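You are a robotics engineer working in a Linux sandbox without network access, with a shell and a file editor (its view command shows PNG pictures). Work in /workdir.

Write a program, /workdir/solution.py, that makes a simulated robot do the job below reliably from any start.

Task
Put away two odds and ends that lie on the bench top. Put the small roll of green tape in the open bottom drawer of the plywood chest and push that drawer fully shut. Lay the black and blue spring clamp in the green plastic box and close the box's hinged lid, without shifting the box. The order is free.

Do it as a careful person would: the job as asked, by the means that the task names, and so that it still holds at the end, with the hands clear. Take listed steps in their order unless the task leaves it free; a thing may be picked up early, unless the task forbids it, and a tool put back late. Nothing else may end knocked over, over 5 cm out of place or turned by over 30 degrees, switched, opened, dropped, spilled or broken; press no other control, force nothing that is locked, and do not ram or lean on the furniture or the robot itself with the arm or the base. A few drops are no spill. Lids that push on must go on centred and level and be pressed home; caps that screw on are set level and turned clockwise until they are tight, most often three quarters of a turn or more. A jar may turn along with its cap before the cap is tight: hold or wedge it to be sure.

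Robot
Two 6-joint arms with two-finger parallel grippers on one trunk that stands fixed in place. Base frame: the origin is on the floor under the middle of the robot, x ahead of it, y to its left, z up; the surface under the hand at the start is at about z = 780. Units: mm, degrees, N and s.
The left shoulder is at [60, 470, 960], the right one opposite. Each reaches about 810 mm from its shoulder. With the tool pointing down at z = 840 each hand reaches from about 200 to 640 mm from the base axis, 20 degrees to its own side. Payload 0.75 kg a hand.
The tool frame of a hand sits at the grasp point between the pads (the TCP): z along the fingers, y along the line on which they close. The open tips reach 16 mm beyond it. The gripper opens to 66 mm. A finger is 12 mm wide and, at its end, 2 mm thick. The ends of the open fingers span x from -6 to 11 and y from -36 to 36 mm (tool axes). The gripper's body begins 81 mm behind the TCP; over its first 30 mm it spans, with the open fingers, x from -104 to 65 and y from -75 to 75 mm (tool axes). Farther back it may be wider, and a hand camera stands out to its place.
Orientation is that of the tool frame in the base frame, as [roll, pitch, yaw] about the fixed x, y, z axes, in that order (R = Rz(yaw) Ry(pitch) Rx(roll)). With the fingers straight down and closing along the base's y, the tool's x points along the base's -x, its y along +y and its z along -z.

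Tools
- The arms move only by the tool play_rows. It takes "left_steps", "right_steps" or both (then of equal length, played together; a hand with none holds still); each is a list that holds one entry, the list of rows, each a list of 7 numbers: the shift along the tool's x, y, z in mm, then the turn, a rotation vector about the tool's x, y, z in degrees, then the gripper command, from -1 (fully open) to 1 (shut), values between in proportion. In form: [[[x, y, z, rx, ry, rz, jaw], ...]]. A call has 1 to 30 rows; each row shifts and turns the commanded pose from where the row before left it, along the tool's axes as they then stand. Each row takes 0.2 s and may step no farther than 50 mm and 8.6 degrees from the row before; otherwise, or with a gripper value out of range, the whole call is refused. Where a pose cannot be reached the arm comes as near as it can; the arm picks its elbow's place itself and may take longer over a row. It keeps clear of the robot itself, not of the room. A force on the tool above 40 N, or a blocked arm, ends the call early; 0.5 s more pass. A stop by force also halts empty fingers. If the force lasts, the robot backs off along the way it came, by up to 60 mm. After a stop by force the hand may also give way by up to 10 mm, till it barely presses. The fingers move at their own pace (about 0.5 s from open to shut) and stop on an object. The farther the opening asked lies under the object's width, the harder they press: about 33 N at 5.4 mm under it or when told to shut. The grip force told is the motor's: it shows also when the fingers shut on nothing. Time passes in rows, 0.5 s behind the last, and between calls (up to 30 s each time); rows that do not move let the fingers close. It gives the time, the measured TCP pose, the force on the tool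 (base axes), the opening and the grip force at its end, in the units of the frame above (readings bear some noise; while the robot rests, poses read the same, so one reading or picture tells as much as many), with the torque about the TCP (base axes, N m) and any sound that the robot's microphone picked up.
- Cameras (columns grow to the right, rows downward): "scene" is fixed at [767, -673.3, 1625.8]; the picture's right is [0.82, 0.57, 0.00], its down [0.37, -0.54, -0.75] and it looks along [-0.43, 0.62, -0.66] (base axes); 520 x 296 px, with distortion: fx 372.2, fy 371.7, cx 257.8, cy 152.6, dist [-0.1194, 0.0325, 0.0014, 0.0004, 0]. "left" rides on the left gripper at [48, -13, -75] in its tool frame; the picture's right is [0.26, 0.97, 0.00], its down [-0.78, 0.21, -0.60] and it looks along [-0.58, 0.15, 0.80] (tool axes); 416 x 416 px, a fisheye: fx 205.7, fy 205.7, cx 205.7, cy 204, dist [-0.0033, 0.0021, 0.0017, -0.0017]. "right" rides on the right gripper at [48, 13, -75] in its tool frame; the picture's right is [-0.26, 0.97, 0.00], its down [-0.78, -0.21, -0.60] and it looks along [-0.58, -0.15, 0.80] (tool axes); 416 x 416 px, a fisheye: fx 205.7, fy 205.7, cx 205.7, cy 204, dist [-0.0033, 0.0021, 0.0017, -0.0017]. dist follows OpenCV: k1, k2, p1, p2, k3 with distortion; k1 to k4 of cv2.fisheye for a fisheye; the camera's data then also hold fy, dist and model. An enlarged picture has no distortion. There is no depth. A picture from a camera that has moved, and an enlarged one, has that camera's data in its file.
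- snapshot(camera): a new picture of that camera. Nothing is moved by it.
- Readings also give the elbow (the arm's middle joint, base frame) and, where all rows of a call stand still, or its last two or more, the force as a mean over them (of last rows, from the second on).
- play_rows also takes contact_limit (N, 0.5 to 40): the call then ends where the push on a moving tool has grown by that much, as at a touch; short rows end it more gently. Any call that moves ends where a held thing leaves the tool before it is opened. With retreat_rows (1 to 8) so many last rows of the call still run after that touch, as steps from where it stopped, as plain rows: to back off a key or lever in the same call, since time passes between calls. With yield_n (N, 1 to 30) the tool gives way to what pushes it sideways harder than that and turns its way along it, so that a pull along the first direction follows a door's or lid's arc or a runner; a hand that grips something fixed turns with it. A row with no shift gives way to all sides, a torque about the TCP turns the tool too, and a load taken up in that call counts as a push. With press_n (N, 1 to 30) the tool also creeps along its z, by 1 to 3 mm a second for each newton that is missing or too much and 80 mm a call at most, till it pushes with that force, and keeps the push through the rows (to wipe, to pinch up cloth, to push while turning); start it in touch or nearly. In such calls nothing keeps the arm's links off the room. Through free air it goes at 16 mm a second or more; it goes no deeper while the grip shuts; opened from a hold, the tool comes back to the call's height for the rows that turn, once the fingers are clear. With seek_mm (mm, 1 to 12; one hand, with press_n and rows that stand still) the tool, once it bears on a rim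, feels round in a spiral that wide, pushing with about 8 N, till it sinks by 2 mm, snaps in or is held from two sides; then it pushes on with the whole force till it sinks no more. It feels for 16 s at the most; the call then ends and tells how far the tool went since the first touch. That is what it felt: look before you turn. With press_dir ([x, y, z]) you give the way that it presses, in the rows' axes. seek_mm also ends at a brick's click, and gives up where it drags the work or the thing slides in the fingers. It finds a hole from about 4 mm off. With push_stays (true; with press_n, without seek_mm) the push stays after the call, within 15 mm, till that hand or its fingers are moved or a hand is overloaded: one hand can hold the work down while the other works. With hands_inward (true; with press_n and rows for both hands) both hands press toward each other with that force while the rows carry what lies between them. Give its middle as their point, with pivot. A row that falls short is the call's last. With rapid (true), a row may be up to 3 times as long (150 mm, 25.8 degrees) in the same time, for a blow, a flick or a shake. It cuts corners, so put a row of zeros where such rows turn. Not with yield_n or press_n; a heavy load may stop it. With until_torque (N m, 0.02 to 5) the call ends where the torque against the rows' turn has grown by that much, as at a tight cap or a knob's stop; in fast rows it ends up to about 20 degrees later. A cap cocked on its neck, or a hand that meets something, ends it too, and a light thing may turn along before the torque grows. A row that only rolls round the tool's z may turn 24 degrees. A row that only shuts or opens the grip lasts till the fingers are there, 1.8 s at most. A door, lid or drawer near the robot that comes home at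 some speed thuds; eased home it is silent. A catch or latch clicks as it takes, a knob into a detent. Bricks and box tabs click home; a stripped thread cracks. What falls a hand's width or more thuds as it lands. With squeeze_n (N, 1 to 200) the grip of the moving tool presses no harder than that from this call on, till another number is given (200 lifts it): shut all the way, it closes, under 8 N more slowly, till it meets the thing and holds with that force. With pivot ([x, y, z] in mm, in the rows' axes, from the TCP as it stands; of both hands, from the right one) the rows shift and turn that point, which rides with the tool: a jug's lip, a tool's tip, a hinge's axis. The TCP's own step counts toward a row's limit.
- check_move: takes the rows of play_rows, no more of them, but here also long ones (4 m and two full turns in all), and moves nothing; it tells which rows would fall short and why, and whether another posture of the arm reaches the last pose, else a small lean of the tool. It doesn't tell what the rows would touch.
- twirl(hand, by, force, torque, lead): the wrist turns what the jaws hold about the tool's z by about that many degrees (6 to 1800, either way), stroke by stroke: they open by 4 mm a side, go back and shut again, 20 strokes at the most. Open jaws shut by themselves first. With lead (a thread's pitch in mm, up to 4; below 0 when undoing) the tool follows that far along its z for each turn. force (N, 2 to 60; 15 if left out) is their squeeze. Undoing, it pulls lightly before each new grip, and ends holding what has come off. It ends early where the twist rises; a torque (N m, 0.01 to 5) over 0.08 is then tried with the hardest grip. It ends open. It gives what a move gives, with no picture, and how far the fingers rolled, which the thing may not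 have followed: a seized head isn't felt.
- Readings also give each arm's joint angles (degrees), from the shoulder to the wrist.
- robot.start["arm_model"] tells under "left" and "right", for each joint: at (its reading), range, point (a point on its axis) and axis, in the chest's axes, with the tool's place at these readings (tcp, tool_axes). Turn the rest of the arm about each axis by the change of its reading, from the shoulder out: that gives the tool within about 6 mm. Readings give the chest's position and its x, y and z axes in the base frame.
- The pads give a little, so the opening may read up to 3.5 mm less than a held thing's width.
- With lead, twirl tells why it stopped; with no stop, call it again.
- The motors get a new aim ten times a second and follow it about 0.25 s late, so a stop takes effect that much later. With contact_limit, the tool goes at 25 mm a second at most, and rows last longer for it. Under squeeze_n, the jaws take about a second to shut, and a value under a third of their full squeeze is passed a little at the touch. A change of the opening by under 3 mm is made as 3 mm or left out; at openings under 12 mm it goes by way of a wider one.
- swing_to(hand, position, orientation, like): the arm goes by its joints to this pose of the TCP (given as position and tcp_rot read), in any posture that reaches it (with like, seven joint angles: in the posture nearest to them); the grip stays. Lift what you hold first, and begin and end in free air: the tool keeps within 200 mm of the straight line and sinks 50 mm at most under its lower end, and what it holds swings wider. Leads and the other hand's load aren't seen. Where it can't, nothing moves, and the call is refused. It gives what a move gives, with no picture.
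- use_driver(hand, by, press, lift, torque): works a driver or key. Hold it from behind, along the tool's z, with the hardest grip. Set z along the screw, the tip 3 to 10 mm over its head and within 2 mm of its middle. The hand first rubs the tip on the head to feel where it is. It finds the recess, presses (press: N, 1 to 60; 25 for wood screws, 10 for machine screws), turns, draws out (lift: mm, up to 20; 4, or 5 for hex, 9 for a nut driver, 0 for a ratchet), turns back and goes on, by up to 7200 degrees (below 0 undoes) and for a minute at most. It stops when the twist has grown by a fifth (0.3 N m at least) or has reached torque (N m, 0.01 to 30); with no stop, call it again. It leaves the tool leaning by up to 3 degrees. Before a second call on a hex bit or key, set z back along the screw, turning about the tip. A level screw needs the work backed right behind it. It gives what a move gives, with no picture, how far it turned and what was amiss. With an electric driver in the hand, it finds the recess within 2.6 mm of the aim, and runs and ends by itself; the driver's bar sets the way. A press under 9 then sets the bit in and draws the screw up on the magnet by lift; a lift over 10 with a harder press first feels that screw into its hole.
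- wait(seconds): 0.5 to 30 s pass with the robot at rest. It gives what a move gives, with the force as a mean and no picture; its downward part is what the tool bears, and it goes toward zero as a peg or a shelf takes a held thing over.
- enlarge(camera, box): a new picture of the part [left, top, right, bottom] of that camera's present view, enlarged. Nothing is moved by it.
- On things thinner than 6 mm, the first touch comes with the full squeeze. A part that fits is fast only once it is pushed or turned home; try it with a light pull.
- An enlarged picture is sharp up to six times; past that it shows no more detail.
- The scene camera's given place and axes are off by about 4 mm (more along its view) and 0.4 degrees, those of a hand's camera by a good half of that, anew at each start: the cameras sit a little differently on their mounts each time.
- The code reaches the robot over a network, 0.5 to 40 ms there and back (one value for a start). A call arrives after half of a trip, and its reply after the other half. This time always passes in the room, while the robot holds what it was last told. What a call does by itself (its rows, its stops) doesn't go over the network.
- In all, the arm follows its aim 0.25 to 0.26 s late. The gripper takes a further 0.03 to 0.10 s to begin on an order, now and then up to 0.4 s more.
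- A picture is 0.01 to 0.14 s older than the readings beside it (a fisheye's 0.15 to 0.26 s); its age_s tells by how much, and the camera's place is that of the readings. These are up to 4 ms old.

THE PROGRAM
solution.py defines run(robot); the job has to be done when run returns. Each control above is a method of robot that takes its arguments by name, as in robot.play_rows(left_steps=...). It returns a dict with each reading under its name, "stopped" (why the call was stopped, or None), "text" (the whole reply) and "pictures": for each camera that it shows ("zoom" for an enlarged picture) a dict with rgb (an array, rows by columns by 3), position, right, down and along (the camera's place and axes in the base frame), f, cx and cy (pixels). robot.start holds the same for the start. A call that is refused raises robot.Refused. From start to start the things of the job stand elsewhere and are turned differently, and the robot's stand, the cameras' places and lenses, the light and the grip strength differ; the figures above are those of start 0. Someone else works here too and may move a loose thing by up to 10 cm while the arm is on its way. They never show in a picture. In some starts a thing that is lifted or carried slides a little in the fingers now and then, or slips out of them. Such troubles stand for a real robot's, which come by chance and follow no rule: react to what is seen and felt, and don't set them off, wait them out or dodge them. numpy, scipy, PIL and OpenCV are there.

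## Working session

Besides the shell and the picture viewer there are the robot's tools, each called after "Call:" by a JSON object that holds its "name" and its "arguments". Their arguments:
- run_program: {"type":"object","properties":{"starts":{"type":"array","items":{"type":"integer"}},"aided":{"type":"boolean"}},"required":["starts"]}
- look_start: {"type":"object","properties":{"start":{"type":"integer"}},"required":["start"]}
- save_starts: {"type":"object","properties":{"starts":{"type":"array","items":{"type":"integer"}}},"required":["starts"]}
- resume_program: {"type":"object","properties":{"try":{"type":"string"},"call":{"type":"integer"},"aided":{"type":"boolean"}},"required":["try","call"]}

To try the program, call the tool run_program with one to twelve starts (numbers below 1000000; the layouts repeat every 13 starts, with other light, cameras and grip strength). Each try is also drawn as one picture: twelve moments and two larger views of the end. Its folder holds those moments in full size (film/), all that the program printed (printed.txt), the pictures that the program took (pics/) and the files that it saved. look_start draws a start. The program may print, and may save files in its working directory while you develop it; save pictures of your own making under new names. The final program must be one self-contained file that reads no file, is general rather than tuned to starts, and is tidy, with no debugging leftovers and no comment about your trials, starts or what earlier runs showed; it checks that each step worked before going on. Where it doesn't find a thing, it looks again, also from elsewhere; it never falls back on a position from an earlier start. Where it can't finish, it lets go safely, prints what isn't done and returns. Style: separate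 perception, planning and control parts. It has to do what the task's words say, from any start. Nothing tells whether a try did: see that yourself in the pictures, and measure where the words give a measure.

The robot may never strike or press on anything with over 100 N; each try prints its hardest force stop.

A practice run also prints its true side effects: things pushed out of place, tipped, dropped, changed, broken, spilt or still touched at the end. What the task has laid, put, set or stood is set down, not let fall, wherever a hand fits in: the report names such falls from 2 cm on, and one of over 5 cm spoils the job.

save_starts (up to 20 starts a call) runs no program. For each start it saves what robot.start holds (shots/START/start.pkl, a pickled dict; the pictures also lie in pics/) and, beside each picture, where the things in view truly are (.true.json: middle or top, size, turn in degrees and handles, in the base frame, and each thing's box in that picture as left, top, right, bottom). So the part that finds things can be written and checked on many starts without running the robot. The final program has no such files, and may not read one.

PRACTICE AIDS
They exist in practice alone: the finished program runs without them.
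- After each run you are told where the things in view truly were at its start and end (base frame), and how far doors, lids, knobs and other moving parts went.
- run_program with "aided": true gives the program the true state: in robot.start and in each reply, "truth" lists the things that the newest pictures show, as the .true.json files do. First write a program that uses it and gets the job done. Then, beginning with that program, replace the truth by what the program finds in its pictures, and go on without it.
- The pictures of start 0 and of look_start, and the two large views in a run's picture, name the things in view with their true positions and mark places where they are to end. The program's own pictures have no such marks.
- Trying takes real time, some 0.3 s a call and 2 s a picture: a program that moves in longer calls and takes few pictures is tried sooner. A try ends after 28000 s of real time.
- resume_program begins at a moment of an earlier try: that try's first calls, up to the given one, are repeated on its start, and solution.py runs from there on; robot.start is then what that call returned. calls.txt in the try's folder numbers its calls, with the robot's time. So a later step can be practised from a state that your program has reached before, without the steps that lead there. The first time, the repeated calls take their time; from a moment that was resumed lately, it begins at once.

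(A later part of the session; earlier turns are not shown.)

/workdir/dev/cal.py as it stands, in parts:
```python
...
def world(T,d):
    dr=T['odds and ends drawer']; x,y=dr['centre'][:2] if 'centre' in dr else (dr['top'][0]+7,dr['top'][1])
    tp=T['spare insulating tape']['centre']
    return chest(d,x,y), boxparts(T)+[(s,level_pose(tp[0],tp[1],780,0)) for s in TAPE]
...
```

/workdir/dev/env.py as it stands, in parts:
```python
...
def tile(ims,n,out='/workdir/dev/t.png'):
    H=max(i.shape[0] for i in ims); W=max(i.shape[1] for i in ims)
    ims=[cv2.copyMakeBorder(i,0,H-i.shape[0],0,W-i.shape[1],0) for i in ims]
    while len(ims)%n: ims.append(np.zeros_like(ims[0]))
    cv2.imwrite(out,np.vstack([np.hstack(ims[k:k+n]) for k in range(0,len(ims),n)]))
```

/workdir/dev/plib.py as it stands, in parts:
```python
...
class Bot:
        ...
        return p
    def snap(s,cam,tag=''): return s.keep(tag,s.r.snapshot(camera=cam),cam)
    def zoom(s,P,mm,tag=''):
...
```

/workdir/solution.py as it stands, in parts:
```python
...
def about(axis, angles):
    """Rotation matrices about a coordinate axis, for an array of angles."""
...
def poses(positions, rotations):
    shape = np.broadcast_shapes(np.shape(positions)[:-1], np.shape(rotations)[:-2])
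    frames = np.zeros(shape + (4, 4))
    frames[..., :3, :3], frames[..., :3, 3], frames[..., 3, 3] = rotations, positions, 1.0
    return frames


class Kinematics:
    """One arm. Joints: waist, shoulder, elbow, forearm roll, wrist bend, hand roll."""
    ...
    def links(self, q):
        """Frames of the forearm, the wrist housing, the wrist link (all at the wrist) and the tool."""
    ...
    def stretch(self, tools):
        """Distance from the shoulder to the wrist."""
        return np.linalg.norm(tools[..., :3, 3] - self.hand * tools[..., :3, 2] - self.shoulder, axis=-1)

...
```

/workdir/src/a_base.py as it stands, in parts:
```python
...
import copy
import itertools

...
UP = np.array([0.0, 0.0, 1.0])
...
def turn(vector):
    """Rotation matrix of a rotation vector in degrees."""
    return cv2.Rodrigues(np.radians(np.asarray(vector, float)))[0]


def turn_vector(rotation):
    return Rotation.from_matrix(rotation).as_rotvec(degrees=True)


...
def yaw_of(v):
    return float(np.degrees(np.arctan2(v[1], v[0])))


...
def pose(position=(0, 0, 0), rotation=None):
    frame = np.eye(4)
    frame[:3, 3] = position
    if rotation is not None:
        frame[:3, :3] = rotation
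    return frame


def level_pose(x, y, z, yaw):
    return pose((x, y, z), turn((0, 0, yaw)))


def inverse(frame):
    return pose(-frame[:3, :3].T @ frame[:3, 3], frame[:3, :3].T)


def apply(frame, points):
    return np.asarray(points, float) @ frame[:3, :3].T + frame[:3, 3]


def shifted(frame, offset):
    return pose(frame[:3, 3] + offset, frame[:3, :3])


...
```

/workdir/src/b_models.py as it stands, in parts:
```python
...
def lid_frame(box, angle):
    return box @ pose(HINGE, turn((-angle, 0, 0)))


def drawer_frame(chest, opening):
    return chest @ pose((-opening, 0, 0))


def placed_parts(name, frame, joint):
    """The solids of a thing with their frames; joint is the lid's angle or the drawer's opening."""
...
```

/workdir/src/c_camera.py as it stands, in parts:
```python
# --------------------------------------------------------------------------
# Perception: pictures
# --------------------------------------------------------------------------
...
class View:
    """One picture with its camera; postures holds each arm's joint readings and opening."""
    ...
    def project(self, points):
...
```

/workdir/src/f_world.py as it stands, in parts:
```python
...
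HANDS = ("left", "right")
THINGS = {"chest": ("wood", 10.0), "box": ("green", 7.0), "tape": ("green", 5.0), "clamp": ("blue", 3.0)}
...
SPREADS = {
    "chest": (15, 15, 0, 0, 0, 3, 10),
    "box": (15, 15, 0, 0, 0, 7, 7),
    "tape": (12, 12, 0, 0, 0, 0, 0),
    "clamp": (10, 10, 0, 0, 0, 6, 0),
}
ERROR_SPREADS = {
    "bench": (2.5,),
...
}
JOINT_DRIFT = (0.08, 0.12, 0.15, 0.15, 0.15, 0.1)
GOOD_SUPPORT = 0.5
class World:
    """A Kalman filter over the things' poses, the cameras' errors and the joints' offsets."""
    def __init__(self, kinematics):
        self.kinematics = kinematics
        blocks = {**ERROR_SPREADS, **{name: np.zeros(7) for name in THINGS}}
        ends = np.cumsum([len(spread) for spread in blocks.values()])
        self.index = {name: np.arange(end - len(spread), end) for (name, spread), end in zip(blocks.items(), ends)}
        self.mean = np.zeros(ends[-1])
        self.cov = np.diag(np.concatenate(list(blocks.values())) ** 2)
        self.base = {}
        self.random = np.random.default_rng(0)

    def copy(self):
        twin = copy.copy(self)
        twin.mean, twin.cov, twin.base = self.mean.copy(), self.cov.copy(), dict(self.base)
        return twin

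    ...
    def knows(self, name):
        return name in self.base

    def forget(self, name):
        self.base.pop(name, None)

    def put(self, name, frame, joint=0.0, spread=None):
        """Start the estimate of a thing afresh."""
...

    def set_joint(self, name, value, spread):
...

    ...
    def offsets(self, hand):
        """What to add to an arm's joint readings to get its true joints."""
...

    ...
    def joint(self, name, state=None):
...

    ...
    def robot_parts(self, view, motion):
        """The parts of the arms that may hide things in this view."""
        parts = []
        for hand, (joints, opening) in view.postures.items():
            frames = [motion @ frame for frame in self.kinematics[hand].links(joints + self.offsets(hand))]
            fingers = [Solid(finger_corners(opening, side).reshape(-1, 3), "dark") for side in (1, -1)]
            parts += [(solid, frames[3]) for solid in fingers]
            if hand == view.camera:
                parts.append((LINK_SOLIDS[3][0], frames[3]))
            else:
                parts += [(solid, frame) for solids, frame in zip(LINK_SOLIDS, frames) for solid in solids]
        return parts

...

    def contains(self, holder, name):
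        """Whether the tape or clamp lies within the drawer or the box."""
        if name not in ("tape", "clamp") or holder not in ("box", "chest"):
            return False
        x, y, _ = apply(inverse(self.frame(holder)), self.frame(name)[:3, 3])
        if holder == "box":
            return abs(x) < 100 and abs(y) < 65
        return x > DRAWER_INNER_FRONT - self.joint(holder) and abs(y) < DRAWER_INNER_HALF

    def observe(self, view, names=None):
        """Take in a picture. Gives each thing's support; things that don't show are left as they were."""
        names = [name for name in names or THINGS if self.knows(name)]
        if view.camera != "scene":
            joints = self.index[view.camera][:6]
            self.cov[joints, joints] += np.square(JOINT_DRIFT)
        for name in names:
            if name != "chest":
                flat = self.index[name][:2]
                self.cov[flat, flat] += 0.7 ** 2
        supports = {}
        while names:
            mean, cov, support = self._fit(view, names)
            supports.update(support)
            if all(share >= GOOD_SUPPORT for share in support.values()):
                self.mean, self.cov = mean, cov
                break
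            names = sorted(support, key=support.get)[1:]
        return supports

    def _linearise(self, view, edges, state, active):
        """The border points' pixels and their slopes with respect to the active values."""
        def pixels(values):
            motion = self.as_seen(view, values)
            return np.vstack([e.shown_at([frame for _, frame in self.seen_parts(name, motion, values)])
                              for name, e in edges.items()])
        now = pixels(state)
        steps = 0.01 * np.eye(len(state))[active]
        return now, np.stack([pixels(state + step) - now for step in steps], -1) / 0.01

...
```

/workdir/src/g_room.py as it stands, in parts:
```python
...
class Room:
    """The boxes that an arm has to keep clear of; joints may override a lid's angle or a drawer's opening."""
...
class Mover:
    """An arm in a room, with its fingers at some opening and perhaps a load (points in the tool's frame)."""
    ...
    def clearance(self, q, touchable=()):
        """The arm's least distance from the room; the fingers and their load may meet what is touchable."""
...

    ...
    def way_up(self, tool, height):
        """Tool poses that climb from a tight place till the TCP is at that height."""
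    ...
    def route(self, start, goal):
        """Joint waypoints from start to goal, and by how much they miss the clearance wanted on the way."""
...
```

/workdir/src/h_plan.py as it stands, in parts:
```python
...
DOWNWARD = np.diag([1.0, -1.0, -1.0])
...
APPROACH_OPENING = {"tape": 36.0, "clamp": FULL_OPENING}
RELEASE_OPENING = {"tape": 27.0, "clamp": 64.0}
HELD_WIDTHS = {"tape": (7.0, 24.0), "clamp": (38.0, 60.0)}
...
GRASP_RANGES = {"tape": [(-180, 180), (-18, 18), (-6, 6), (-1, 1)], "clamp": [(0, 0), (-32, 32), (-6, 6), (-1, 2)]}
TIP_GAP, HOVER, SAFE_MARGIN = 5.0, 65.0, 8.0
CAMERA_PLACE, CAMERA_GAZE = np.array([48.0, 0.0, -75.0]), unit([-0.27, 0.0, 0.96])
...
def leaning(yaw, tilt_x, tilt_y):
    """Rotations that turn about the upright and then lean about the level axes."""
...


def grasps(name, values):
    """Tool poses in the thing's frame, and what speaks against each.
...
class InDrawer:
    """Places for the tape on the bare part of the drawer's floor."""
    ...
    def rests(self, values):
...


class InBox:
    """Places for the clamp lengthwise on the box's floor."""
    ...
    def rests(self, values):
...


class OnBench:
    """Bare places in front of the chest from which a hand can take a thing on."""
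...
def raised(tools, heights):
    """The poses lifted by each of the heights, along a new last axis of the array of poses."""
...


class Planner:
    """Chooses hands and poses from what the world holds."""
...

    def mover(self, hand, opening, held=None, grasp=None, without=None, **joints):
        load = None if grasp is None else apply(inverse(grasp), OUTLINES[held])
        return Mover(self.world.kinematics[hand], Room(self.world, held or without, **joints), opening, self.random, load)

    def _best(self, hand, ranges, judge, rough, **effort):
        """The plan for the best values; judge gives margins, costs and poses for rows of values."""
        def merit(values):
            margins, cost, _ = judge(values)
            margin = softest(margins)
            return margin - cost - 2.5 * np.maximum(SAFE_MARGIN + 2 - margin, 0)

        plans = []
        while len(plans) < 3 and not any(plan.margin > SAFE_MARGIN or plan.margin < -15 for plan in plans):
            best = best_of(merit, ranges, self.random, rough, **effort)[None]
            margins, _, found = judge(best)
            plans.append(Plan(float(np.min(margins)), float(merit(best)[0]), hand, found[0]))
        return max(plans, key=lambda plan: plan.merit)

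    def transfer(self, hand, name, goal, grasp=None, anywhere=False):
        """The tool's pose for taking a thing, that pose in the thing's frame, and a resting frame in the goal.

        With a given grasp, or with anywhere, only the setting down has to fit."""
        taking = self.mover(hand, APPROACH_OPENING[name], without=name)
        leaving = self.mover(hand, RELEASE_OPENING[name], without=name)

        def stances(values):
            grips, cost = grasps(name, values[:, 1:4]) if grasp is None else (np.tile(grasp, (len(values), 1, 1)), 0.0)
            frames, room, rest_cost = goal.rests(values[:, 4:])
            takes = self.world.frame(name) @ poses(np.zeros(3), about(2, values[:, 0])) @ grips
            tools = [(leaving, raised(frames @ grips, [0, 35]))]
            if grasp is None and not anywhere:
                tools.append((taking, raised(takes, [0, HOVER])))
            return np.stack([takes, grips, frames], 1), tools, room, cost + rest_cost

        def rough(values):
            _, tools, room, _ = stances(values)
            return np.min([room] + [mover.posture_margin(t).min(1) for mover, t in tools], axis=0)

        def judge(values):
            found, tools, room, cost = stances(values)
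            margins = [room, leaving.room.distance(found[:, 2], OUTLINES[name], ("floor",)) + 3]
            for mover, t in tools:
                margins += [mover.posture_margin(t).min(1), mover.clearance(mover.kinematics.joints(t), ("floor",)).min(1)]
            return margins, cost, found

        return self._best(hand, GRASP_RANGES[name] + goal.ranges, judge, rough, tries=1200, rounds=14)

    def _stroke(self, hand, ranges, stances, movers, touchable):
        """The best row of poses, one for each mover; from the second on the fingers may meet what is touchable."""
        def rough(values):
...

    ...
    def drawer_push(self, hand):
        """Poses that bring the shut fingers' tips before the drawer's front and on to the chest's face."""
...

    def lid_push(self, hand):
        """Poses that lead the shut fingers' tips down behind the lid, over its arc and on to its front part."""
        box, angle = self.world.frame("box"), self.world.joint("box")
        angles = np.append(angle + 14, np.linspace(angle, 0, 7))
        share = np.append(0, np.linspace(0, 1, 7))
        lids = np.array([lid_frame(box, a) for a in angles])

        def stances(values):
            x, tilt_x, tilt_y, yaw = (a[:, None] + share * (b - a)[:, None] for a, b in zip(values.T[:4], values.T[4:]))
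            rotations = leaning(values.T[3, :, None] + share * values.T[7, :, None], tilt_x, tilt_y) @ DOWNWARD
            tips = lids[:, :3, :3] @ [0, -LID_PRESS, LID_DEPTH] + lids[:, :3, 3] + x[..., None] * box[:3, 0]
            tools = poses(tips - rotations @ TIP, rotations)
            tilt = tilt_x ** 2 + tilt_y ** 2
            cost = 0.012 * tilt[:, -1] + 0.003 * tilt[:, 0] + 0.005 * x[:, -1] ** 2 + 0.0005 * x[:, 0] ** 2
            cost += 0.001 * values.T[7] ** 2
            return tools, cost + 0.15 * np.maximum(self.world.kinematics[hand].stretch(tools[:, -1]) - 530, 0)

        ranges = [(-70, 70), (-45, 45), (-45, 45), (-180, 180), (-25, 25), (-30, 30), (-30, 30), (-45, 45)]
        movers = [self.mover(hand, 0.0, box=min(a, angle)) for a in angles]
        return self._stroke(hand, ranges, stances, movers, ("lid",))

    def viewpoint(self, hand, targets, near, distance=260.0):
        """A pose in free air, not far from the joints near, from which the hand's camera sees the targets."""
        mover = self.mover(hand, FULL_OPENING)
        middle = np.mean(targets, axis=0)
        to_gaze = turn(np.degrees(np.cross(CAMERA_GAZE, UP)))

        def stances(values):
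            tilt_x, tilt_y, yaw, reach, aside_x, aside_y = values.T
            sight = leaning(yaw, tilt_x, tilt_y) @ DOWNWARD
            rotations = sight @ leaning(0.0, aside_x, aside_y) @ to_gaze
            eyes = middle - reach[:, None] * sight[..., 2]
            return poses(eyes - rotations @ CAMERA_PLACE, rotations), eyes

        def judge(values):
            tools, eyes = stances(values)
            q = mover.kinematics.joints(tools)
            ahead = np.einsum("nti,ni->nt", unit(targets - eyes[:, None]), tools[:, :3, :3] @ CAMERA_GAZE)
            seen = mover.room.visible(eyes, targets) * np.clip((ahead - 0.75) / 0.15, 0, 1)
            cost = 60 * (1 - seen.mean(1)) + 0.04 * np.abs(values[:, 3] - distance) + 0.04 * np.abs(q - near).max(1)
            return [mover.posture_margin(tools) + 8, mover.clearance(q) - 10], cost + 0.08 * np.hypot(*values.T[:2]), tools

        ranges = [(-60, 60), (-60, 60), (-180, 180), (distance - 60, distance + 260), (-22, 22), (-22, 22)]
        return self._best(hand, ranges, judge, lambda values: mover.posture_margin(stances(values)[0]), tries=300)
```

```bash
cd /workdir; python - <<'E'
p='src/h_plan.py'; s=open(p).read()
a=s.index('    def mover('); b=s.index('    def _best')
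s=s[:a]+'''    def mover(self, hand, opening, without=None, loaded=True, **joints):
        load = None
        if loaded and hand in self.world.held:
            name, grasp = self.world.held[hand]
            load = apply(inverse(grasp), OUTLINES[name])
        return Mover(self.world.kinematics[hand], Room(self.world, without, **joints), opening, self.random, load)

'''+s[b:]
a=s.index('    def transfer('); b=s.index('        def rough(values):\n            _, tools, room')
s=s[:a]+'''    def transfer(self, hand, name, goal, taking=True):
        """The tool's pose for taking a thing, that pose in the thing's frame, and a resting frame in the goal.

        Without taking, or with the thing in the hand already, only the setting down has to fit."""
        held = self.world.held.get(hand)
        taker = self.mover(hand, APPROACH_OPENING[name], name, loaded=False)
        leaving = self.mover(hand, RELEASE_OPENING[name], name, loaded=False)

        def stances(values):
            grips, cost = (np.tile(held[1], (len(values), 1, 1)), 0.0) if held else grasps(name, values[:, 1:4])
            frames, room, rest_cost = goal.rests(values[:, 4:])
            takes, tools = grips, [(leaving, raised(frames @ grips, [0, 35]))]
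            if taking and not held:
                takes = self.world.frame(name) @ poses(np.zeros(3), about(2, values[:, 0])) @ grips
                tools.append((taker, raised(takes, [0, HOVER])))
            return np.stack([takes, grips, frames], 1), tools, room, cost + rest_cost

'''+s[b:]
a=s.index('    def lid_push('); b=s.index('    def viewpoint(')
s=s[:a]+'''    def lid_push(self, hand):
        """Poses that set the shut fingers' tips behind the lid and lead them along its arc."""
        box, angle = self.world.frame("box"), self.world.joint("box")
        angles = np.append(angle + 14, np.linspace(angle, min(angle, LID_DOWN), 6))
        share = np.append(0, np.linspace(0, 1, 6))
        lids = np.array([lid_frame(box, a) for a in angles])

        def stances(values):
            x, tilt_x, tilt_y, yaw = (a[:, None] + share * b[:, None] for a, b in zip(values.T[:4], values.T[4:]))
            rotations = leaning(yaw, tilt_x, tilt_y) @ DOWNWARD
            tips = lids[:, :3, :3] @ [0, -LID_PRESS, LID_DEPTH] + lids[:, :3, 3] + x[..., None] * box[:3, 0]
            cost = np.mean(0.005 * (tilt_x ** 2 + tilt_y ** 2) + 0.001 * x ** 2, 1) + 0.002 * np.sum(values[:, 4:] ** 2, 1)
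            return poses(tips - rotations @ TIP, rotations), cost

        ranges = [(-65, 65), (-45, 45), (-45, 45), (-180, 180), (0, 0), (-40, 40), (-40, 40), (-45, 45)]
        movers = [self.mover(hand, 0.0, box=min(a, angle)) for a in angles]
        return self._stroke(hand, ranges, stances, movers, ("lid",))

    def lid_press(self, hand, near):
        """Poses that set the shut fingers' tips above, and then on, the front of the lowered lid."""
        lid, kinematics = lid_frame(self.world.frame("box"), 0), self.world.kinematics[hand]

        def stances(values):
            x, tilt_x, tilt_y, yaw = values.T
            rotations = leaning(yaw, tilt_x, tilt_y) @ DOWNWARD
            tips = apply(lid, np.outer(x, [1, 0, 0]) + [0, -LID_PRESS, LID_DEPTH])
            tools = raised(poses(tips - rotations @ TIP, rotations), [45, 0])
            cost = 0.015 * (tilt_x ** 2 + tilt_y ** 2) + 0.01 * x ** 2 + 0.03 * np.abs(kinematics.joints(tools[:, 0]) - near).max(1)
            return tools, cost + 0.15 * np.maximum(kinematics.stretch(tools[:, -1]) - 500, 0)

        ranges = [(-25, 25), (-35, 35), (-35, 35), (-180, 180)]
        return self._stroke(hand, ranges, stances, 2 * [self.mover(hand, 0.0, box=0)], ("lid",))

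'''+s[b:]
s=s.replace("TIP_GAP, HOVER, SAFE_MARGIN = 5.0, 65.0, 8.0","TIP_GAP, HOVER, SAFE_MARGIN, LID_DOWN = 5.0, 55.0, 8.0, 12.0")
open(p,'w').write(s)

p='src/f_world.py'; s=open(p).read()
s=s.replace('''        self.base = {}
''','''        self.base = {}
        self.held = {}  # hand: the thing's name and the tool's pose in its frame
''')
s=s.replace('''twin.mean, twin.cov, twin.base = self.mean.copy(), self.cov.copy(), dict(self.base)''','''twin.mean, twin.cov, twin.base, twin.held = self.mean.copy(), self.cov.copy(), dict(self.base), dict(self.held)''')
s=s.replace('''            if hand == view.camera:
''','''            if hand in self.held:
                name, grasp = self.held[hand]
                parts += placed_parts(name, frames[3] @ inverse(grasp), 0)
            if hand == view.camera:
''')
s=s.replace('''    def _linearise(''','''    def observe_held(self, view):
        """Measure how the thing sits in the hand that took the picture; tells whether it shows."""
        trial = self.copy()
        name, grasp = trial.held.pop(view.camera)
        tool = self.kinematics[view.camera].tool(view.postures[view.camera][0] + self.offsets(view.camera))
        trial.cov[:], trial.base = 0.0, {}
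        trial.put(name, tool @ inverse(grasp), spread=HELD_SPREADS[name])
        if trial.observe(view, [name]).get(name, 0.0) < GOOD_SUPPORT:
            return False
        self.held[view.camera] = name, inverse(trial.frame(name)) @ tool
        return True

    def _linearise(''')
s=s.replace('''ERROR_SPREADS = {''','''HELD_SPREADS = {"tape": (4, 2, 4, 7, 10, 0, 0), "clamp": (6, 2, 5, 5, 9, 3, 0)}
ERROR_SPREADS = {''')
open(p,'w').write(s)
E
sed -i 's/^import itertools$/import itertools\nimport re/' src/a_base.py
cat > src/f_x_floor.py <<'E'
class FloorMap:
    def __init__(self, *a):
        pass

    def room_at(self, x, y):
        return np.minimum(y + 45, np.hypot(x - 175, y + 25) - 10)


E
cat > src/i_control.py <<'E'
# --------------------------------------------------------------------------
# Control
# --------------------------------------------------------------------------

BRISK, CALM, GENTLE = 28.0, 12.0, 7.0  # mm a row
JOINT_STIFFNESS = np.array([43.0, 265.0, 227.0, 10.4, 37.0, 10.4])  # N m a radian
PARKED = np.array([0.0, -20.0, 92.0, 0.0, 100.0, 0.0])


class Setback(Exception):
    """A step didn't go as planned and has to begin again from a fresh look."""


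class Rig:
    """The robot with its newest readings and the sounds that it has heard."""

    def __init__(self, robot):
        self.robot, self.readings, self.sounds = robot, dict(robot.start), []

    def call(self, tool, **arguments):
        try:
            reply = getattr(self.robot, tool)(**arguments)
        except self.robot.Refused as refusal:
            raise Setback(f"the robot refused a call ({refusal})") from None
        self.readings.update(reply)
        self.sounds += re.findall(r"heard: (.*)", reply["text"])
        return reply


class Arm:
    """Moves one arm along true joint angles, making up for its joints' offsets, sag and friction.

    A joint rests anywhere within a band round its sagged aim; slack is where, from -1 to 1."""

    def __init__(self, rig, world, name):
        self.rig, self.world, self.name = rig, world, name
        self.kinematics = world.kinematics[name]
        self.opening = FULL_OPENING
        self.slack = np.zeros(6)
        self.goal = self.read
        self.aim = self._aim_for(self.goal, self.slack)

    @property
    def read(self):
        readings = self.rig.readings
        rotation = Rotation.from_euler("xyz", readings[self.name + "_tcp_rot"], degrees=True).as_matrix()
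        return self.kinematics.joints(pose(readings[self.name + "_position"], rotation))

    @property
    def joints(self):
        return self.read + self.world.offsets(self.name)

    @property
    def tool(self):
        return self.kinematics.tool(self.joints)

    @property
    def width(self):
        return self.rig.readings[self.name + "_grip_width"]

    @property
    def force(self):
        return np.array(self.rig.readings[self.name + "_force"], float)

    def _sag_and_band(self, q):
        forearm = self.kinematics.links(q)[0]
        lever = np.linalg.norm((forearm[:3, 3] - self.kinematics.shoulder)[:2]) / 500
        sag = np.array([0, 1.9 * lever, 0.55 * np.linalg.norm(forearm[:2, 0]), 0, 0, 0])
        return sag, 0.85 * np.array([0.14, max(0.28 + 0.87 * lever, 0.5), 0.46, 0.17, 0.24, 0.2])

    def _aim_for(self, q, slack):
        sag, band = self._sag_and_band(q)
        return q - sag + band * slack

    def _anchor(self):
        """Bring the estimate of the aim in line with where the free arm has come to rest."""
        self.goal = self.read
        sag, band = self._sag_and_band(self.goal)
        self.slack = np.where(np.abs(self.slack) == 1, self.slack, np.clip((self.aim + sag - self.goal) / band, -1, 1))
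        self.aim = self._aim_for(self.goal, self.slack)

    def _paced(self, waypoints, pace):
        """Joint angles row by row along the waypoints, easing in and out."""
        dense = np.vstack([waypoints[:1]] + [np.linspace(a, b, 13)[1:] for a, b in zip(waypoints, waypoints[1:])])
        shifts = np.linalg.norm(np.diff(self.kinematics.tool(dense)[:, :3, 3], axis=0), axis=1)
        gone = np.append(0, np.cumsum(np.maximum(shifts, 4 * np.linalg.norm(np.diff(dense, axis=0), axis=1)) + 1e-6))
        share = np.linspace(0, 1, int(gone[-1] / pace) + 3)[1:]
        marks = gone[-1] * (share - 0.08 * np.sin(2 * np.pi * share))
        return np.stack([np.interp(marks, gone, column) for column in dense.T], 1)

    def _rows_to(self, aim):
        """Rows from the present aim to a new one, with the aim after each."""
        for count in itertools.count(1):
            aims = np.linspace(self.aim, aim, count + 1)
            tools = self.kinematics.tool(aims)
            steps = np.linalg.inv(tools[:-1]) @ tools[1:]
            shifts, turns = steps[:, :3, 3], turn_vector(steps[:, :3, :3])
            if np.linalg.norm(shifts, axis=1).max() < 48 and np.linalg.norm(turns, axis=1).max() < 8.3:
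                self.aim = aim
                return np.hstack([shifts, turns]).tolist()

    def _play(self, rows):
        """Play rows; gives the reason if the robot stopped early."""
        jaw = 1 - 2 * self.opening / FULL_OPENING
        for first in range(0, len(rows), 30):
            steps = [[row + [jaw] for row in rows[first:first + 30]]]
            stopped = self.rig.call("play_rows", **{self.name + "_steps": steps})["stopped"]
            if stopped:
                self.aim = self.goal = self.read
                self.slack = np.zeros(6)
                return stopped
        return None

    def follow(self, waypoints, pace, touching=False):
        """Go through joint waypoints; touching keeps the aim although the arm may be held back."""
        rows = []
        for q in self._paced(np.vstack([self.goal, np.asarray(waypoints) - self.world.offsets(self.name)]), pace):
            self.slack = np.clip(self.slack + (q - self.goal) / 0.06, -1, 1)
            self.goal = q
            rows += self._rows_to(self._aim_for(q, self.slack))
        stopped = self._play(rows + [[0.0] * 6])
        if stopped:
            raise Setback(f"the {self.name} arm was stopped ({stopped})")
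        if not touching:
            self._anchor()

    def slide(self, tools, pace, touching=False):
        """Go through tool poses on straight lines."""
        way = [self.kinematics.tool(self.goal + self.world.offsets(self.name))]
        for tool in tools:
            start, swing = way[-1], turn_vector(way[-1][:3, :3].T @ tool[:3, :3])
            for share in np.linspace(0, 1, int(np.linalg.norm((tool - start)[:3, 3]) / 15) + 2)[1:]:
                way.append(pose(start[:3, 3] + share * (tool - start)[:3, 3], start[:3, :3] @ turn(share * swing)))
        self.follow(self.kinematics.joints(np.array(way[1:])), pace, touching)

    def miss(self, tool):
        return tool[:3, 3] - self.tool[:3, 3]

    def settle(self, tool, within=1.5, most=12.0):
        """Correct what is left of a move; a large rest means that something is in the way."""
        for _ in range(2):
            miss = np.linalg.norm(self.miss(tool))
            if miss > most:
                raise Setback(f"something holds the {self.name} hand back")
            if miss > within:
                self.slide([tool], GENTLE)

    def press(self, force):
        """Lean on what the tips touch with about this force (base axes); gives the reason of a stop."""
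        q = self.read
        tips = self.kinematics.tool(q + np.vstack([np.zeros(6), 0.01 * np.eye(6)])) @ np.append(TIP, 1)
        torques = (tips[1:, :3] - tips[0, :3]) @ force / np.radians(0.01) / 1000
        aim = self._aim_for(q, np.clip(torques / 0.2, -1, 1)) + np.degrees(torques / JOINT_STIFFNESS)
        rows = [row for step in np.linspace(self.aim, aim, 4)[1:] for row in self._rows_to(step)]
        self.goal = q
        return self._play(rows)

    def set_opening(self, opening):
        self.opening = opening
        self._play([[0.0] * 6])


E
cat > src/j_job.py <<'E'
# --------------------------------------------------------------------------
# The job
# --------------------------------------------------------------------------

def grid_on(frame, xs, ys, z):
    return apply(frame, list(itertools.product(xs, ys, [z])))


class Job:
    def __init__(self, robot):
        self.rig = Rig(robot)
        self.world = World({hand: Kinematics(robot.start, hand) for hand in HANDS})
        self.planner = Planner(self.world)
        self.arms = {hand: Arm(self.rig, self.world, hand) for hand in HANDS}
        self.first_views = [self._view(camera, robot.start["pictures"][camera]) for camera in ("scene", *HANDS)]
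        self.drawer_floor = None
        self.grips = {}

    # ---- looking

    def _view(self, camera, picture):
        return View(camera, picture, {hand: (arm.read, arm.width) for hand, arm in self.arms.items()})

    def view(self, camera):
        return self._view(camera, self.rig.call("snapshot", camera=camera)["pictures"][camera])

    def zoom(self, place, size):
        """An enlarged view from the scene camera of about that size round a place, if it is in view."""
        scene = self.first_views[0]
        middle, half = scene.project(place), size / 2 * scene.focal[0] / np.linalg.norm(place - scene.eye)
        box = np.clip([middle - half, middle + half], 0, scene.size).astype(int)
        if np.min(box[1] - box[0]) > half:
            return self._view("scene", self.rig.call("enlarge", camera="scene", box=box.ravel().tolist())["pictures"]["zoom"])
        return None

    def sighted(self, view, name):
        """Take in a view; tells whether the thing shows, where it was or elsewhere."""
        if view is None:
            return False
        return self.world.observe(view).get(name, 0.0) >= GOOD_SUPPORT or find(self.world, view, name)

    def look_at(self, targets, hands=HANDS, distance=260.0):
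        """Bring one of the hands' cameras to bear on the targets and take a picture."""
        plans = [self.planner.viewpoint(hand, targets, self.arms[hand].joints, distance) for hand in self.usable(hands)]
        plan = max(plans, key=self.preference)
        if plan.margin < 0:
            return None
        self.travel(plan.hand, plan.poses)
        return self.view(plan.hand)

    def outline(self, name):
        frame = self.world.frame(name)
        if name == "box":
            return np.vstack([grid_on(frame, (-100, 100), (-70, 70), 50),
                              grid_on(lid_frame(frame, self.world.joint(name)), (-100, 100), [-148], 12)])
        if name == "chest":
            return grid_on(drawer_frame(frame, self.world.joint(name)), [-3], (-135, 0, 135), DRAWER_TOP)
        return grid_on(frame, (-25, 25), (-25, 25), 20) if name == "tape" else grid_on(frame, (-75, 60), (-35, 35), 25)

    def search_views(self, name, hands):
        """Ever more views in which a thing may show: first of where it was, then of the whole bench."""
        places = [np.array([380.0, y, self.world.bench]) for y in (0, 280, -280)]
        if self.world.knows(name):
            places.sort(key=lambda place: np.linalg.norm(place - self.world.frame(name)[:3, 3]))
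            yield self.look_at(self.outline(name), hands)
        yield self.view("scene")
        for place in places:
            yield self.zoom(place, 420)
        for place in places:
            yield self.look_at(grid_on(pose(place), (-110, 0, 110), (-150, 0, 150), 25), distance=340)
        if self.world.knows("chest") and self.world.joint("chest") > 100 and name != "box":
            yield self.look_into_drawer(hands)

    def locate(self, name, hands=HANDS):
        for view in self.search_views(name, hands):
            if self.sighted(view, name):
                return
        if name in ("tape", "clamp"):
            self.world.forget(name)
        raise Setback(f"the {name} can't be seen")

    def survey(self):
        for view in self.first_views:
            self.world.observe(view)
            for name in THINGS:
                if not self.world.knows(name):
                    find(self.world, view, name)
        for name in THINGS:
            if not self.world.knows(name):
                self.locate(name)

    def look_into_drawer(self, hands):
        opening = self.world.joint("chest")
        floor = grid_on(drawer_frame(self.world.frame("chest"), opening), np.linspace(80, opening - 50, 3), (-70, 0, 70), DRAWER_FLOOR + 5)
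        return self.look_at(floor, hands, 330)

    # ---- moving

    def usable(self, hands):
        """While a hand holds something, it alone moves."""
        return list(self.world.held) or hands

    def is_parked(self, hand):
        return np.abs(self.arms[hand].joints - PARKED)[:3].max() < 12

    def preference(self, plan):
        return plan.merit - 3 * self.is_parked(plan.hand)

    def go(self, hand, joints):
        arm = self.arms[hand]
        path, lack = self.planner.mover(hand, max(arm.opening, arm.width)).route(arm.joints, joints)
        if lack > 22:
            raise Setback(f"the {hand} arm has no free way")
        arm.follow(path[1:], BRISK if hand not in self.world.held else 0.75 * BRISK)
        self.check_hold(hand)

    def park(self, hand):
        if not self.is_parked(hand):
            self.go(hand, PARKED)

    def travel(self, hand, tool):
        self.park(HANDS[hand == "left"])
        self.go(hand, self.world.kinematics[hand].joints(tool))

    def withdraw(self, hand):
        """Climb out of whatever tight place the hand is in."""
        arm = self.arms[hand]
        mover = self.planner.mover(hand, max(arm.opening, arm.width))
        if mover.clearance(arm.joints) < 20:
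            in_drawer = self.world.knows("chest") and self.world.within("chest", arm.tool[:3, 3])
            height = self.world.bench + DRAWER_TOP + 55 if in_drawer else 0
            arm.slide(mover.way_up(arm.tool, max(height, arm.tool[2, 3] + 50))[1:], GENTLE)

    # ---- carrying

    def check_hold(self, hand):
        if hand in self.world.held:
            name, grasp = self.world.held[hand]
            if not HELD_WIDTHS[name][0] < self.arms[hand].width < HELD_WIDTHS[name][1]:
                del self.world.held[hand]
                frame = self.arms[hand].tool @ inverse(grasp)
                self.world.put(name, self.world.lying(name, frame), spread=SPREADS[name])
                raise Setback(f"the {name} isn't in the hand")

    def shift_since(self, name, frame):
        """The motion of a thing since it was at that frame; a large one calls for a new plan."""
        now = self.world.frame(name)
        if name == "tape":
            now = pose(now[:3, 3], frame[:3, :3])
        motion = now @ inverse(frame)
        if np.linalg.norm((now - frame)[:3, 3]) > 25 or np.linalg.norm(turn_vector(motion[:3, :3])) > 8:
            raise Setback(f"the {name} has been moved")
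        return motion

    def confirm(self, view, name):
        if not self.sighted(view, name):
            raise Setback(f"the {name} isn't where it was")

    def take(self, name, plan):
        arm, (tool, grasp, _), frame = self.arms[plan.hand], plan.poses, self.world.frame(name)
        arm.opening = APPROACH_OPENING[name]
        self.travel(plan.hand, shifted(tool, HOVER * UP))
        self.confirm(self.view(plan.hand), name)
        tool = self.shift_since(name, frame) @ tool
        arm.slide([shifted(tool, 40 * UP), shifted(tool, 26 * UP)], GENTLE)
        arm.settle(shifted(tool, 26 * UP), 2.0)
        arm.slide([tool], GENTLE)
        arm.settle(tool, most=8.0)
        self.world.held[plan.hand] = name, inverse(tool @ inverse(grasp)) @ arm.tool
        self.world.forget(name)
        arm.set_opening(0.0)
        self.check_hold(plan.hand)
        arm.slide([shifted(tool, HOVER * UP)], CALM)
        self.check_hold(plan.hand)

    def set_down(self, hand, goal):
        arm, name = self.arms[hand], self.world.held[hand][0]
        self.world.observe_held(self.view(hand))
        plan = self.planner.transfer(hand, name, goal)
        if plan.margin < 0:
            raise Setback(f"there's no room to set the {name} down")
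        _, grasp, rest = plan.poses
        frame = self.world.frame(goal.holder) if goal.holder else None
        way = self.planner.mover(hand, RELEASE_OPENING[name]).way_up(rest @ grasp, goal.clear_height)
        self.travel(hand, way[-1])
        view = self.view(hand)
        self.world.observe_held(view)
        if goal.holder:
            self.confirm(view, goal.holder)
            way = self.shift_since(goal.holder, frame) @ way
        arm.settle(way[-1], 3.0, 40.0)
        arm.slide(way[-2:0:-1], GENTLE)
        self.check_hold(hand)
        arm.settle(way[1], 2.0)
        arm.slide(way[:1], GENTLE)
        self.check_hold(hand)
        self.world.put(name, self.world.lying(name, arm.tool @ inverse(self.world.held.pop(hand)[1])))
        arm.set_opening(RELEASE_OPENING[name])
        arm.slide(way[1:], GENTLE)
        arm.opening = FULL_OPENING
        if not self.sighted(self.view(hand), name):
            self.locate(name, [hand])

    def goal_in(self, holder):
        if holder == "box":
            return InBox(self.world)
        if self.drawer_floor is None:
            view = self.look_into_drawer(HANDS)
            self.world.observe(view)
            self.drawer_floor = FloorMap()
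        return InDrawer(self.world, self.drawer_floor)

    def put_away(self, name, holder):
        """One try at getting a thing into its holder, by way of the bench if one hand can't do it."""
        goal = self.goal_in(holder)
        plan = max((self.planner.transfer(hand, name, goal) for hand in HANDS), key=self.preference)
        if plan.margin < 5:
            taker = max((self.planner.transfer(hand, name, goal, taking=False) for hand in HANDS), key=self.preference)
            bench = OnBench(self.world, name, taker.hand, type("B", (), {"room_at": lambda x, y: x - 260})) 
            relay = max((self.planner.transfer(hand, name, bench) for hand in HANDS), key=self.preference)
            if min(relay.margin, taker.margin) > plan.margin + 3:
                plan, goal = relay, bench
        if plan.margin < 0:
            raise Setback(f"the {name} is out of reach")
        self.take(name, plan)
        self.set_down(plan.hand, goal)

    # ---- shutting

    def shut_drawer(self):
        plan = max((self.planner.drawer_push(hand) for hand in HANDS), key=self.preference)
        arm, tools = self.arms[plan.hand], plan.poses
        inward = self.world.frame("chest")[:3, 0]
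        arm.opening = 0.0
        self.travel(plan.hand, tools[0])
        arm.settle(tools[0], 3.0, 40.0)
        arm.slide([*tools[1:-1], shifted(tools[-1], -14 * inward)], CALM, touching=True)
        for depth in range(-10, 26, 4):
            arm.slide([shifted(tools[-1], depth * inward)], 2.0, touching=True)
        arm.slide([shifted(tools[-1], -50 * inward)], CALM)
        self.world.set_joint("chest", 0, 8)
        self.world.observe(self.view(plan.hand))

    def shut_lid(self):
        plan = max((self.planner.lid_push(hand) for hand in HANDS), key=self.preference)
        arm, tools, frame = self.arms[plan.hand], plan.poses, self.world.frame("box")
        arm.opening = 0.0
        self.travel(plan.hand, shifted(tools[0], 50 * UP))
        self.confirm(self.view(plan.hand), "box")
        tools = self.shift_since("box", frame) @ tools
        arm.slide(tools[:1], CALM)
        arm.slide(tools[1:], GENTLE)
        self.world.set_joint("box", 3, 4)
        arm.slide([shifted(tools[-1], 25 * UP)], CALM)
        plan = max((self.planner.lid_press(hand, self.arms[hand].joints) for hand in HANDS), key=self.preference)
        arm, (above, on) = self.arms[plan.hand], plan.poses
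        arm.opening = 0.0
        self.travel(plan.hand, above)
        self.confirm(self.view(plan.hand), "box")
        on = self.shift_since("box", frame) @ on
        arm.slide([shifted(on, 12 * UP)], GENTLE)
        arm.settle(shifted(on, 12 * UP))
        arm.slide([shifted(on, 3 * UP)], 3.0, touching=True)
        for force in (3, 6, 9, 12, 16, 20, 24, 28):
            if arm.press(-force * UP) or any("click" in sound for sound in self.rig.sounds):
                break
        arm.slide([above], GENTLE)


def run(robot):
    job = Job(robot)
    job.survey()
    for name, holder, shut in (("tape", "chest", job.shut_drawer), ("clamp", "box", job.shut_lid)):
        for _ in range(3):
            if not job.world.contains(holder, name):
                job.put_away(name, holder)
        shut()
    for hand in HANDS:
        job.park(hand)
E
python - <<'E'
p='/workdir/src/f_world.py'; s=open(p).read()
a=s.index('    def contains('); b=s.index('    def observe(')
s=s[:a]+'''    def within(self, holder, place):
        """Whether a place lies over the floor of the drawer or the box."""
        x, y, _ = apply(inverse(self.frame(holder)), place)
        if holder == "box":
            return abs(x) < 100 and abs(y) < 65
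        return DRAWER_INNER_FRONT < x + self.joint(holder) < 380 and abs(y) < DRAWER_INNER_HALF

    def contains(self, holder, name):
        return holder in FLOORS and name not in FLOORS and self.within(holder, self.frame(name)[:3, 3])

    def lying(self, name, frame):
        """The frame of the tape or clamp once it lies flat on what is under that frame."""
        floors = [z for holder, z in FLOORS.items() if self.knows(holder) and self.within(holder, frame[:3, 3])]
        return level_pose(*frame[:2, 3], self.bench + max(floors, default=0), yaw_of(frame[:3, 0]))

'''+s[b:]
s=s.replace('JOINT_DRIFT =','FLOORS = {"chest": DRAWER_FLOOR, "box": BOX_FLOOR}\nJOINT_DRIFT =')
open(p,'w').write(s)
E
cat > dev/z_dev.py <<'E'


# ---- development logging (not part of the final program)
import pickle, traceback, time as _time
_LOG = open("log.txt", "w"); _DATA = dict(calls=[], views=[])
np.set_printoptions(precision=1, suppress=True, linewidth=220)
_JOB = [None]
def _log(*a):
    t = _JOB[0].rig.readings.get("time") if _JOB[0] else 0
    print(f"[{len(_DATA['calls'])} {t:.0f}s]", *a, file=_LOG, flush=True)
def _truth_frames(T):
    T = {t["name"]: t for t in T}; out = {}
    if 'green box' in T and 'top' in T['green box']: b = T['green box']; out['box'] = level_pose(*b['top'][:2], 780, b['yaw'])
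    if 'spare insulating tape' in T: t = T['spare insulating tape']; out['tape'] = level_pose(*t['centre'][:2], t['centre'][2] - 9, 0)
    if 'spring clamp' in T: c = T['spring clamp']; out['clamp'] = level_pose(*c['centre'][:2], c['centre'][2] - 12, c.get('yaw', 0)) @ pose((8, -22.5, 0))
    return out
def _state(w):
    s = ""
    for n in w.base:
        F = w.frame(n); s += f" {n[:2]}({F[0,3]:.0f},{F[1,3]:.0f},{F[2,3]:.0f}" + (f",{yaw_of(F[:3,0]):.0f}d" if n != "tape" else "") + (f",j{w.joint(n):.1f}" if n in FLOORS else "") + ")"
    return s
def _wrap(cls, name, after=None, before=None):
    f = getattr(cls, name)
    def g(self, *a, **k):
        if before: before(self, *a, **k)
        r = f(self, *a, **k)
        if after: after(self, r, *a, **k)
        return r
    setattr(cls, name, g)
def _call_after(rig, r, tool, **k):
    keep = {a: b for a, b in r.items() if a != "pictures"}
    arms = {h: (a.aim.copy(), a.goal.copy(), a.slack.copy()) for h, a in _JOB[0].arms.items()} if _JOB[0] else {}
    _DATA["calls"].append((tool, k, keep, arms))
    snd = re.findall(r"heard: .*", r["text"])
    if r.get("stopped") or snd: _log("  !!", r.get("stopped"), snd)
_wrap(Rig, "call", _call_after)
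def _view_after(job, v, camera, picture):
    v.number = len(_DATA["views"]); w = job.world
    _DATA["views"].append(dict(camera=camera, picture=picture, postures=v.postures, world=(w.mean.copy(), w.cov.copy(), dict(w.base), dict(w.held)), truth=job.rig.readings.get("truth"), call=len(_DATA["calls"])))
_wrap(Job, "_view", _view_after)
def _obs_after(w, r, view, names=None):
    if _JOB[0] and w is _JOB[0].world: _log(f" obs v{view.number} {view.camera}", {k[:2]: round(float(x), 2) for k, x in r.items()}, _state(w))
_wrap(World, "observe", _obs_after)
_old = {}
def _held_after(w, r, view):
    d = inverse(_old["g"]) @ w.held[view.camera][1]; d = inverse(inverse(_old["g"])) @ inverse(w.held[view.camera][1])
    _log(f" held v{view.number}", r, d[:3, 3], turn_vector(d[:3, :3]))
_wrap(World, "observe_held", _held_after, lambda w, view: _old.update(g=w.held[view.camera][1]))
_find = find
def find(w, view, name):
    r = _find(w, view, name); _log(f" find v{view.number}", name, r, _state(w)); return r
def _plan_after(tag):
    def f(p, r, *a, **k):
        T = r.poses if r.poses.ndim == 2 else r.poses[2] @ r.poses[1] if tag == "transfer" else r.poses[-1]
        if r.margin > -12: _log(f" plan {tag} {r.hand} margin {r.margin:.0f} merit {r.merit:.0f} at", T[:3, 3].round(), f"tilt {np.degrees(np.arccos(-T[2,2])):.0f}", type(a[2]).__name__ if tag == "transfer" else "", k or "")
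    return f
for _n in ("transfer", "drawer_push", "lid_push", "lid_press", "viewpoint"): _wrap(Planner, _n, _plan_after(_n))
_wrap(Mover, "route", lambda m, r, a, b: (len(r[0]) > 2 or r[1] > 2) and _log(f" route vias {len(r[0]) - 2} lack {r[1]:.0f}"))
_follow = Arm.follow
def _follow_logged(arm, waypoints, pace, touching=False, **k):
    try: return _follow(arm, waypoints, pace, touching, **k)
    finally:
        T = arm.kinematics.tool(np.asarray(waypoints)[-1])
        _log(f"  {arm.name[0]} to", T[:3, 3].round(), "miss", arm.miss(T), "F", arm.force.round(), f"w{arm.width:.1f} d{arm.kinematics.stretch(arm.kinematics.tool(arm.read)):.0f}", "T" if touching else "")
Arm.follow = _follow_logged
_wrap(Arm, "press", lambda a, r, f, **k: _log("  press", f, "at", a.tool[:3, 3], "F", a.force, r))
_wrap(Arm, "set_opening", lambda a, r, o: _log("  opening", o, "->", a.width))
for _n in ("take", "set_down", "shut_drawer", "shut_lid", "locate", "withdraw", "survey", "recover", "tip_lid", "press_lid"):
    if hasattr(Job, _n): _wrap(Job, _n, None, (lambda n: lambda j, *a, **k: _log(n.upper(), *[x for x in a if isinstance(x, str)]))(_n))
_wrap(Job, "__init__", lambda j, r, robot: _JOB.__setitem__(0, j))
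_sb = Setback.__init__
def _sb_init(self, *a): _sb(self, *a); _log("SETBACK", *a); _DATA.setdefault("setbacks", []).append(a[0][:60])
Setback.__init__ = _sb_init
_run = run
def run(robot):
    _DATA["start"] = {k: v for k, v in robot.start.items() if k != "pictures"}; t = _time.process_time()
    try: _run(robot)
    except Exception: _log(traceback.format_exc()); print("EXC", traceback.format_exc()[-300:])
    w = _JOB[0].world
    _log("END cpu", round(_time.process_time() - t), "offsets", w.offsets("left"), w.offsets("right"), "bench", round(w.bench, 1))
    if _DATA.get("setbacks"): print(_DATA["setbacks"])
    pickle.dump(_DATA, open("log.pkl", "wb"))
E
cat > dev/build.sh <<'E'
#!/bin/sh
cd /workdir; cat src/*.py > solution.py
[ "$1" = dev ] && cat dev/z_dev.py >> solution.py
python -c "import ast;ast.parse(open('/workdir/solution.py').read())" && wc -l solution.py
E
chmod +x dev/build.sh; dev/build.sh dev
```

```text
1775 solution.py
```

Call:
{"name": "run_program", "arguments": {"starts": [4], "aided": true}}

```text
start 4: the program ran to its end; ended at 84 s after 34 calls; force stops 1, the hardest at 40 N; side effects: junk drawer is still touched; picture: runs/008_start4/film.png
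truly, at the start (base frame, mm): spare insulating tape middle [299.0, 347.0, 789.0], turned -110.0 degrees; odds and ends drawer middle [659.0, 150.0, 874.0], slid to 260.0 (shut 0.0, open 285.0); spring clamp middle [398.0, 206.0, 792.0], turned 76.0 degrees; green box top [373.0, -91.0, 784.0], turned 153.0 degrees; plastic box lid middle [323.0, -191.0, 890.0], turned to 105.0 degrees (shut 0.0, open 105.0); plastic box middle [373.0, -91.0, 801.0], turned 153.0 degrees
truly, at the end (base frame, mm): spare insulating tape middle [887.0, 180.0, 815.0], turned -157.0 degrees; odds and ends drawer middle [919.0, 150.0, 874.0], slid to -0.0 (shut 0.0, open 285.0); spring clamp middle [398.0, 206.0, 792.0], turned 76.0 degrees; green box top [373.0, -91.0, 784.0], turned 153.0 degrees; plastic box lid middle [323.0, -191.0, 890.0], turned to 105.0 degrees (shut 0.0, open 105.0); drill drawer middle [921.0, 150.0, 1051.0], slid to 0.0 (shut 0.0, open 285.0); spare sanding block middle [850.0, 71.0, 843.0], turned 2.0 degrees; carton of split pins middle [850.0, 71.0, 817.0], turned -87.0 degrees; digital caliper middle [669.0, 445.0, 784.0], turned -90.0 degrees; lid middle [535.0, -525.0, 990.0], turned -70.0 degrees; steel parts dish middle [850.0, 450.0, 801.0], turned -90.0 degrees; eye bolt middle [915.0, 75.0, 810.0], turned -87.0 degrees; drill stand middle [575.0, 450.0, 800.0], turned -90.0 degrees; centre punch middle [650.0, 20.0, 785.0], turned -22.0 degrees; hand tool drawer middle [921.0, 150.0, 1198.0], slid to 0.0 (shut 0.0, open 285.0); 5 mm twist drill bit middle [575.0, 480.0, 833.0], turned -145.0 degrees
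truly, parts that move: odds and ends drawer slides from 0 (shut) to 285 (open) mm: 260 at the start, -0 to 260 on the way, -0 at the end; plastic box lid turns from 0 (shut) to 105 (open) degrees: 105 at the start, 105 to 105 on the way, 105 at the end; drill drawer slides from 0 (shut) to 285 (open) mm: 0 at the start, 0 to 0 on the way, 0 at the end; caliper slider slides from 0 (shut) to 140 (open) mm: 0 at the start, 0 to 0 on the way, 0 at the end; hand tool drawer slides from 0 (shut) to 285 (open) mm: 0 at the start, 0 to 0 on the way, 0 at the end
EXC .py", line 1375, in follow
    raise Setback(f"the {self.name} arm was stopped ({stopped})")
<run_path>.Setback: the left arm was stopped (stopped in row 4 (left hand): the force on the tool passed its limit at 40 N (the readings are from after the stop); the commanded pose is now the measured one)

['the left arm was stopped (stopped in row 4 (left hand): the ']
```

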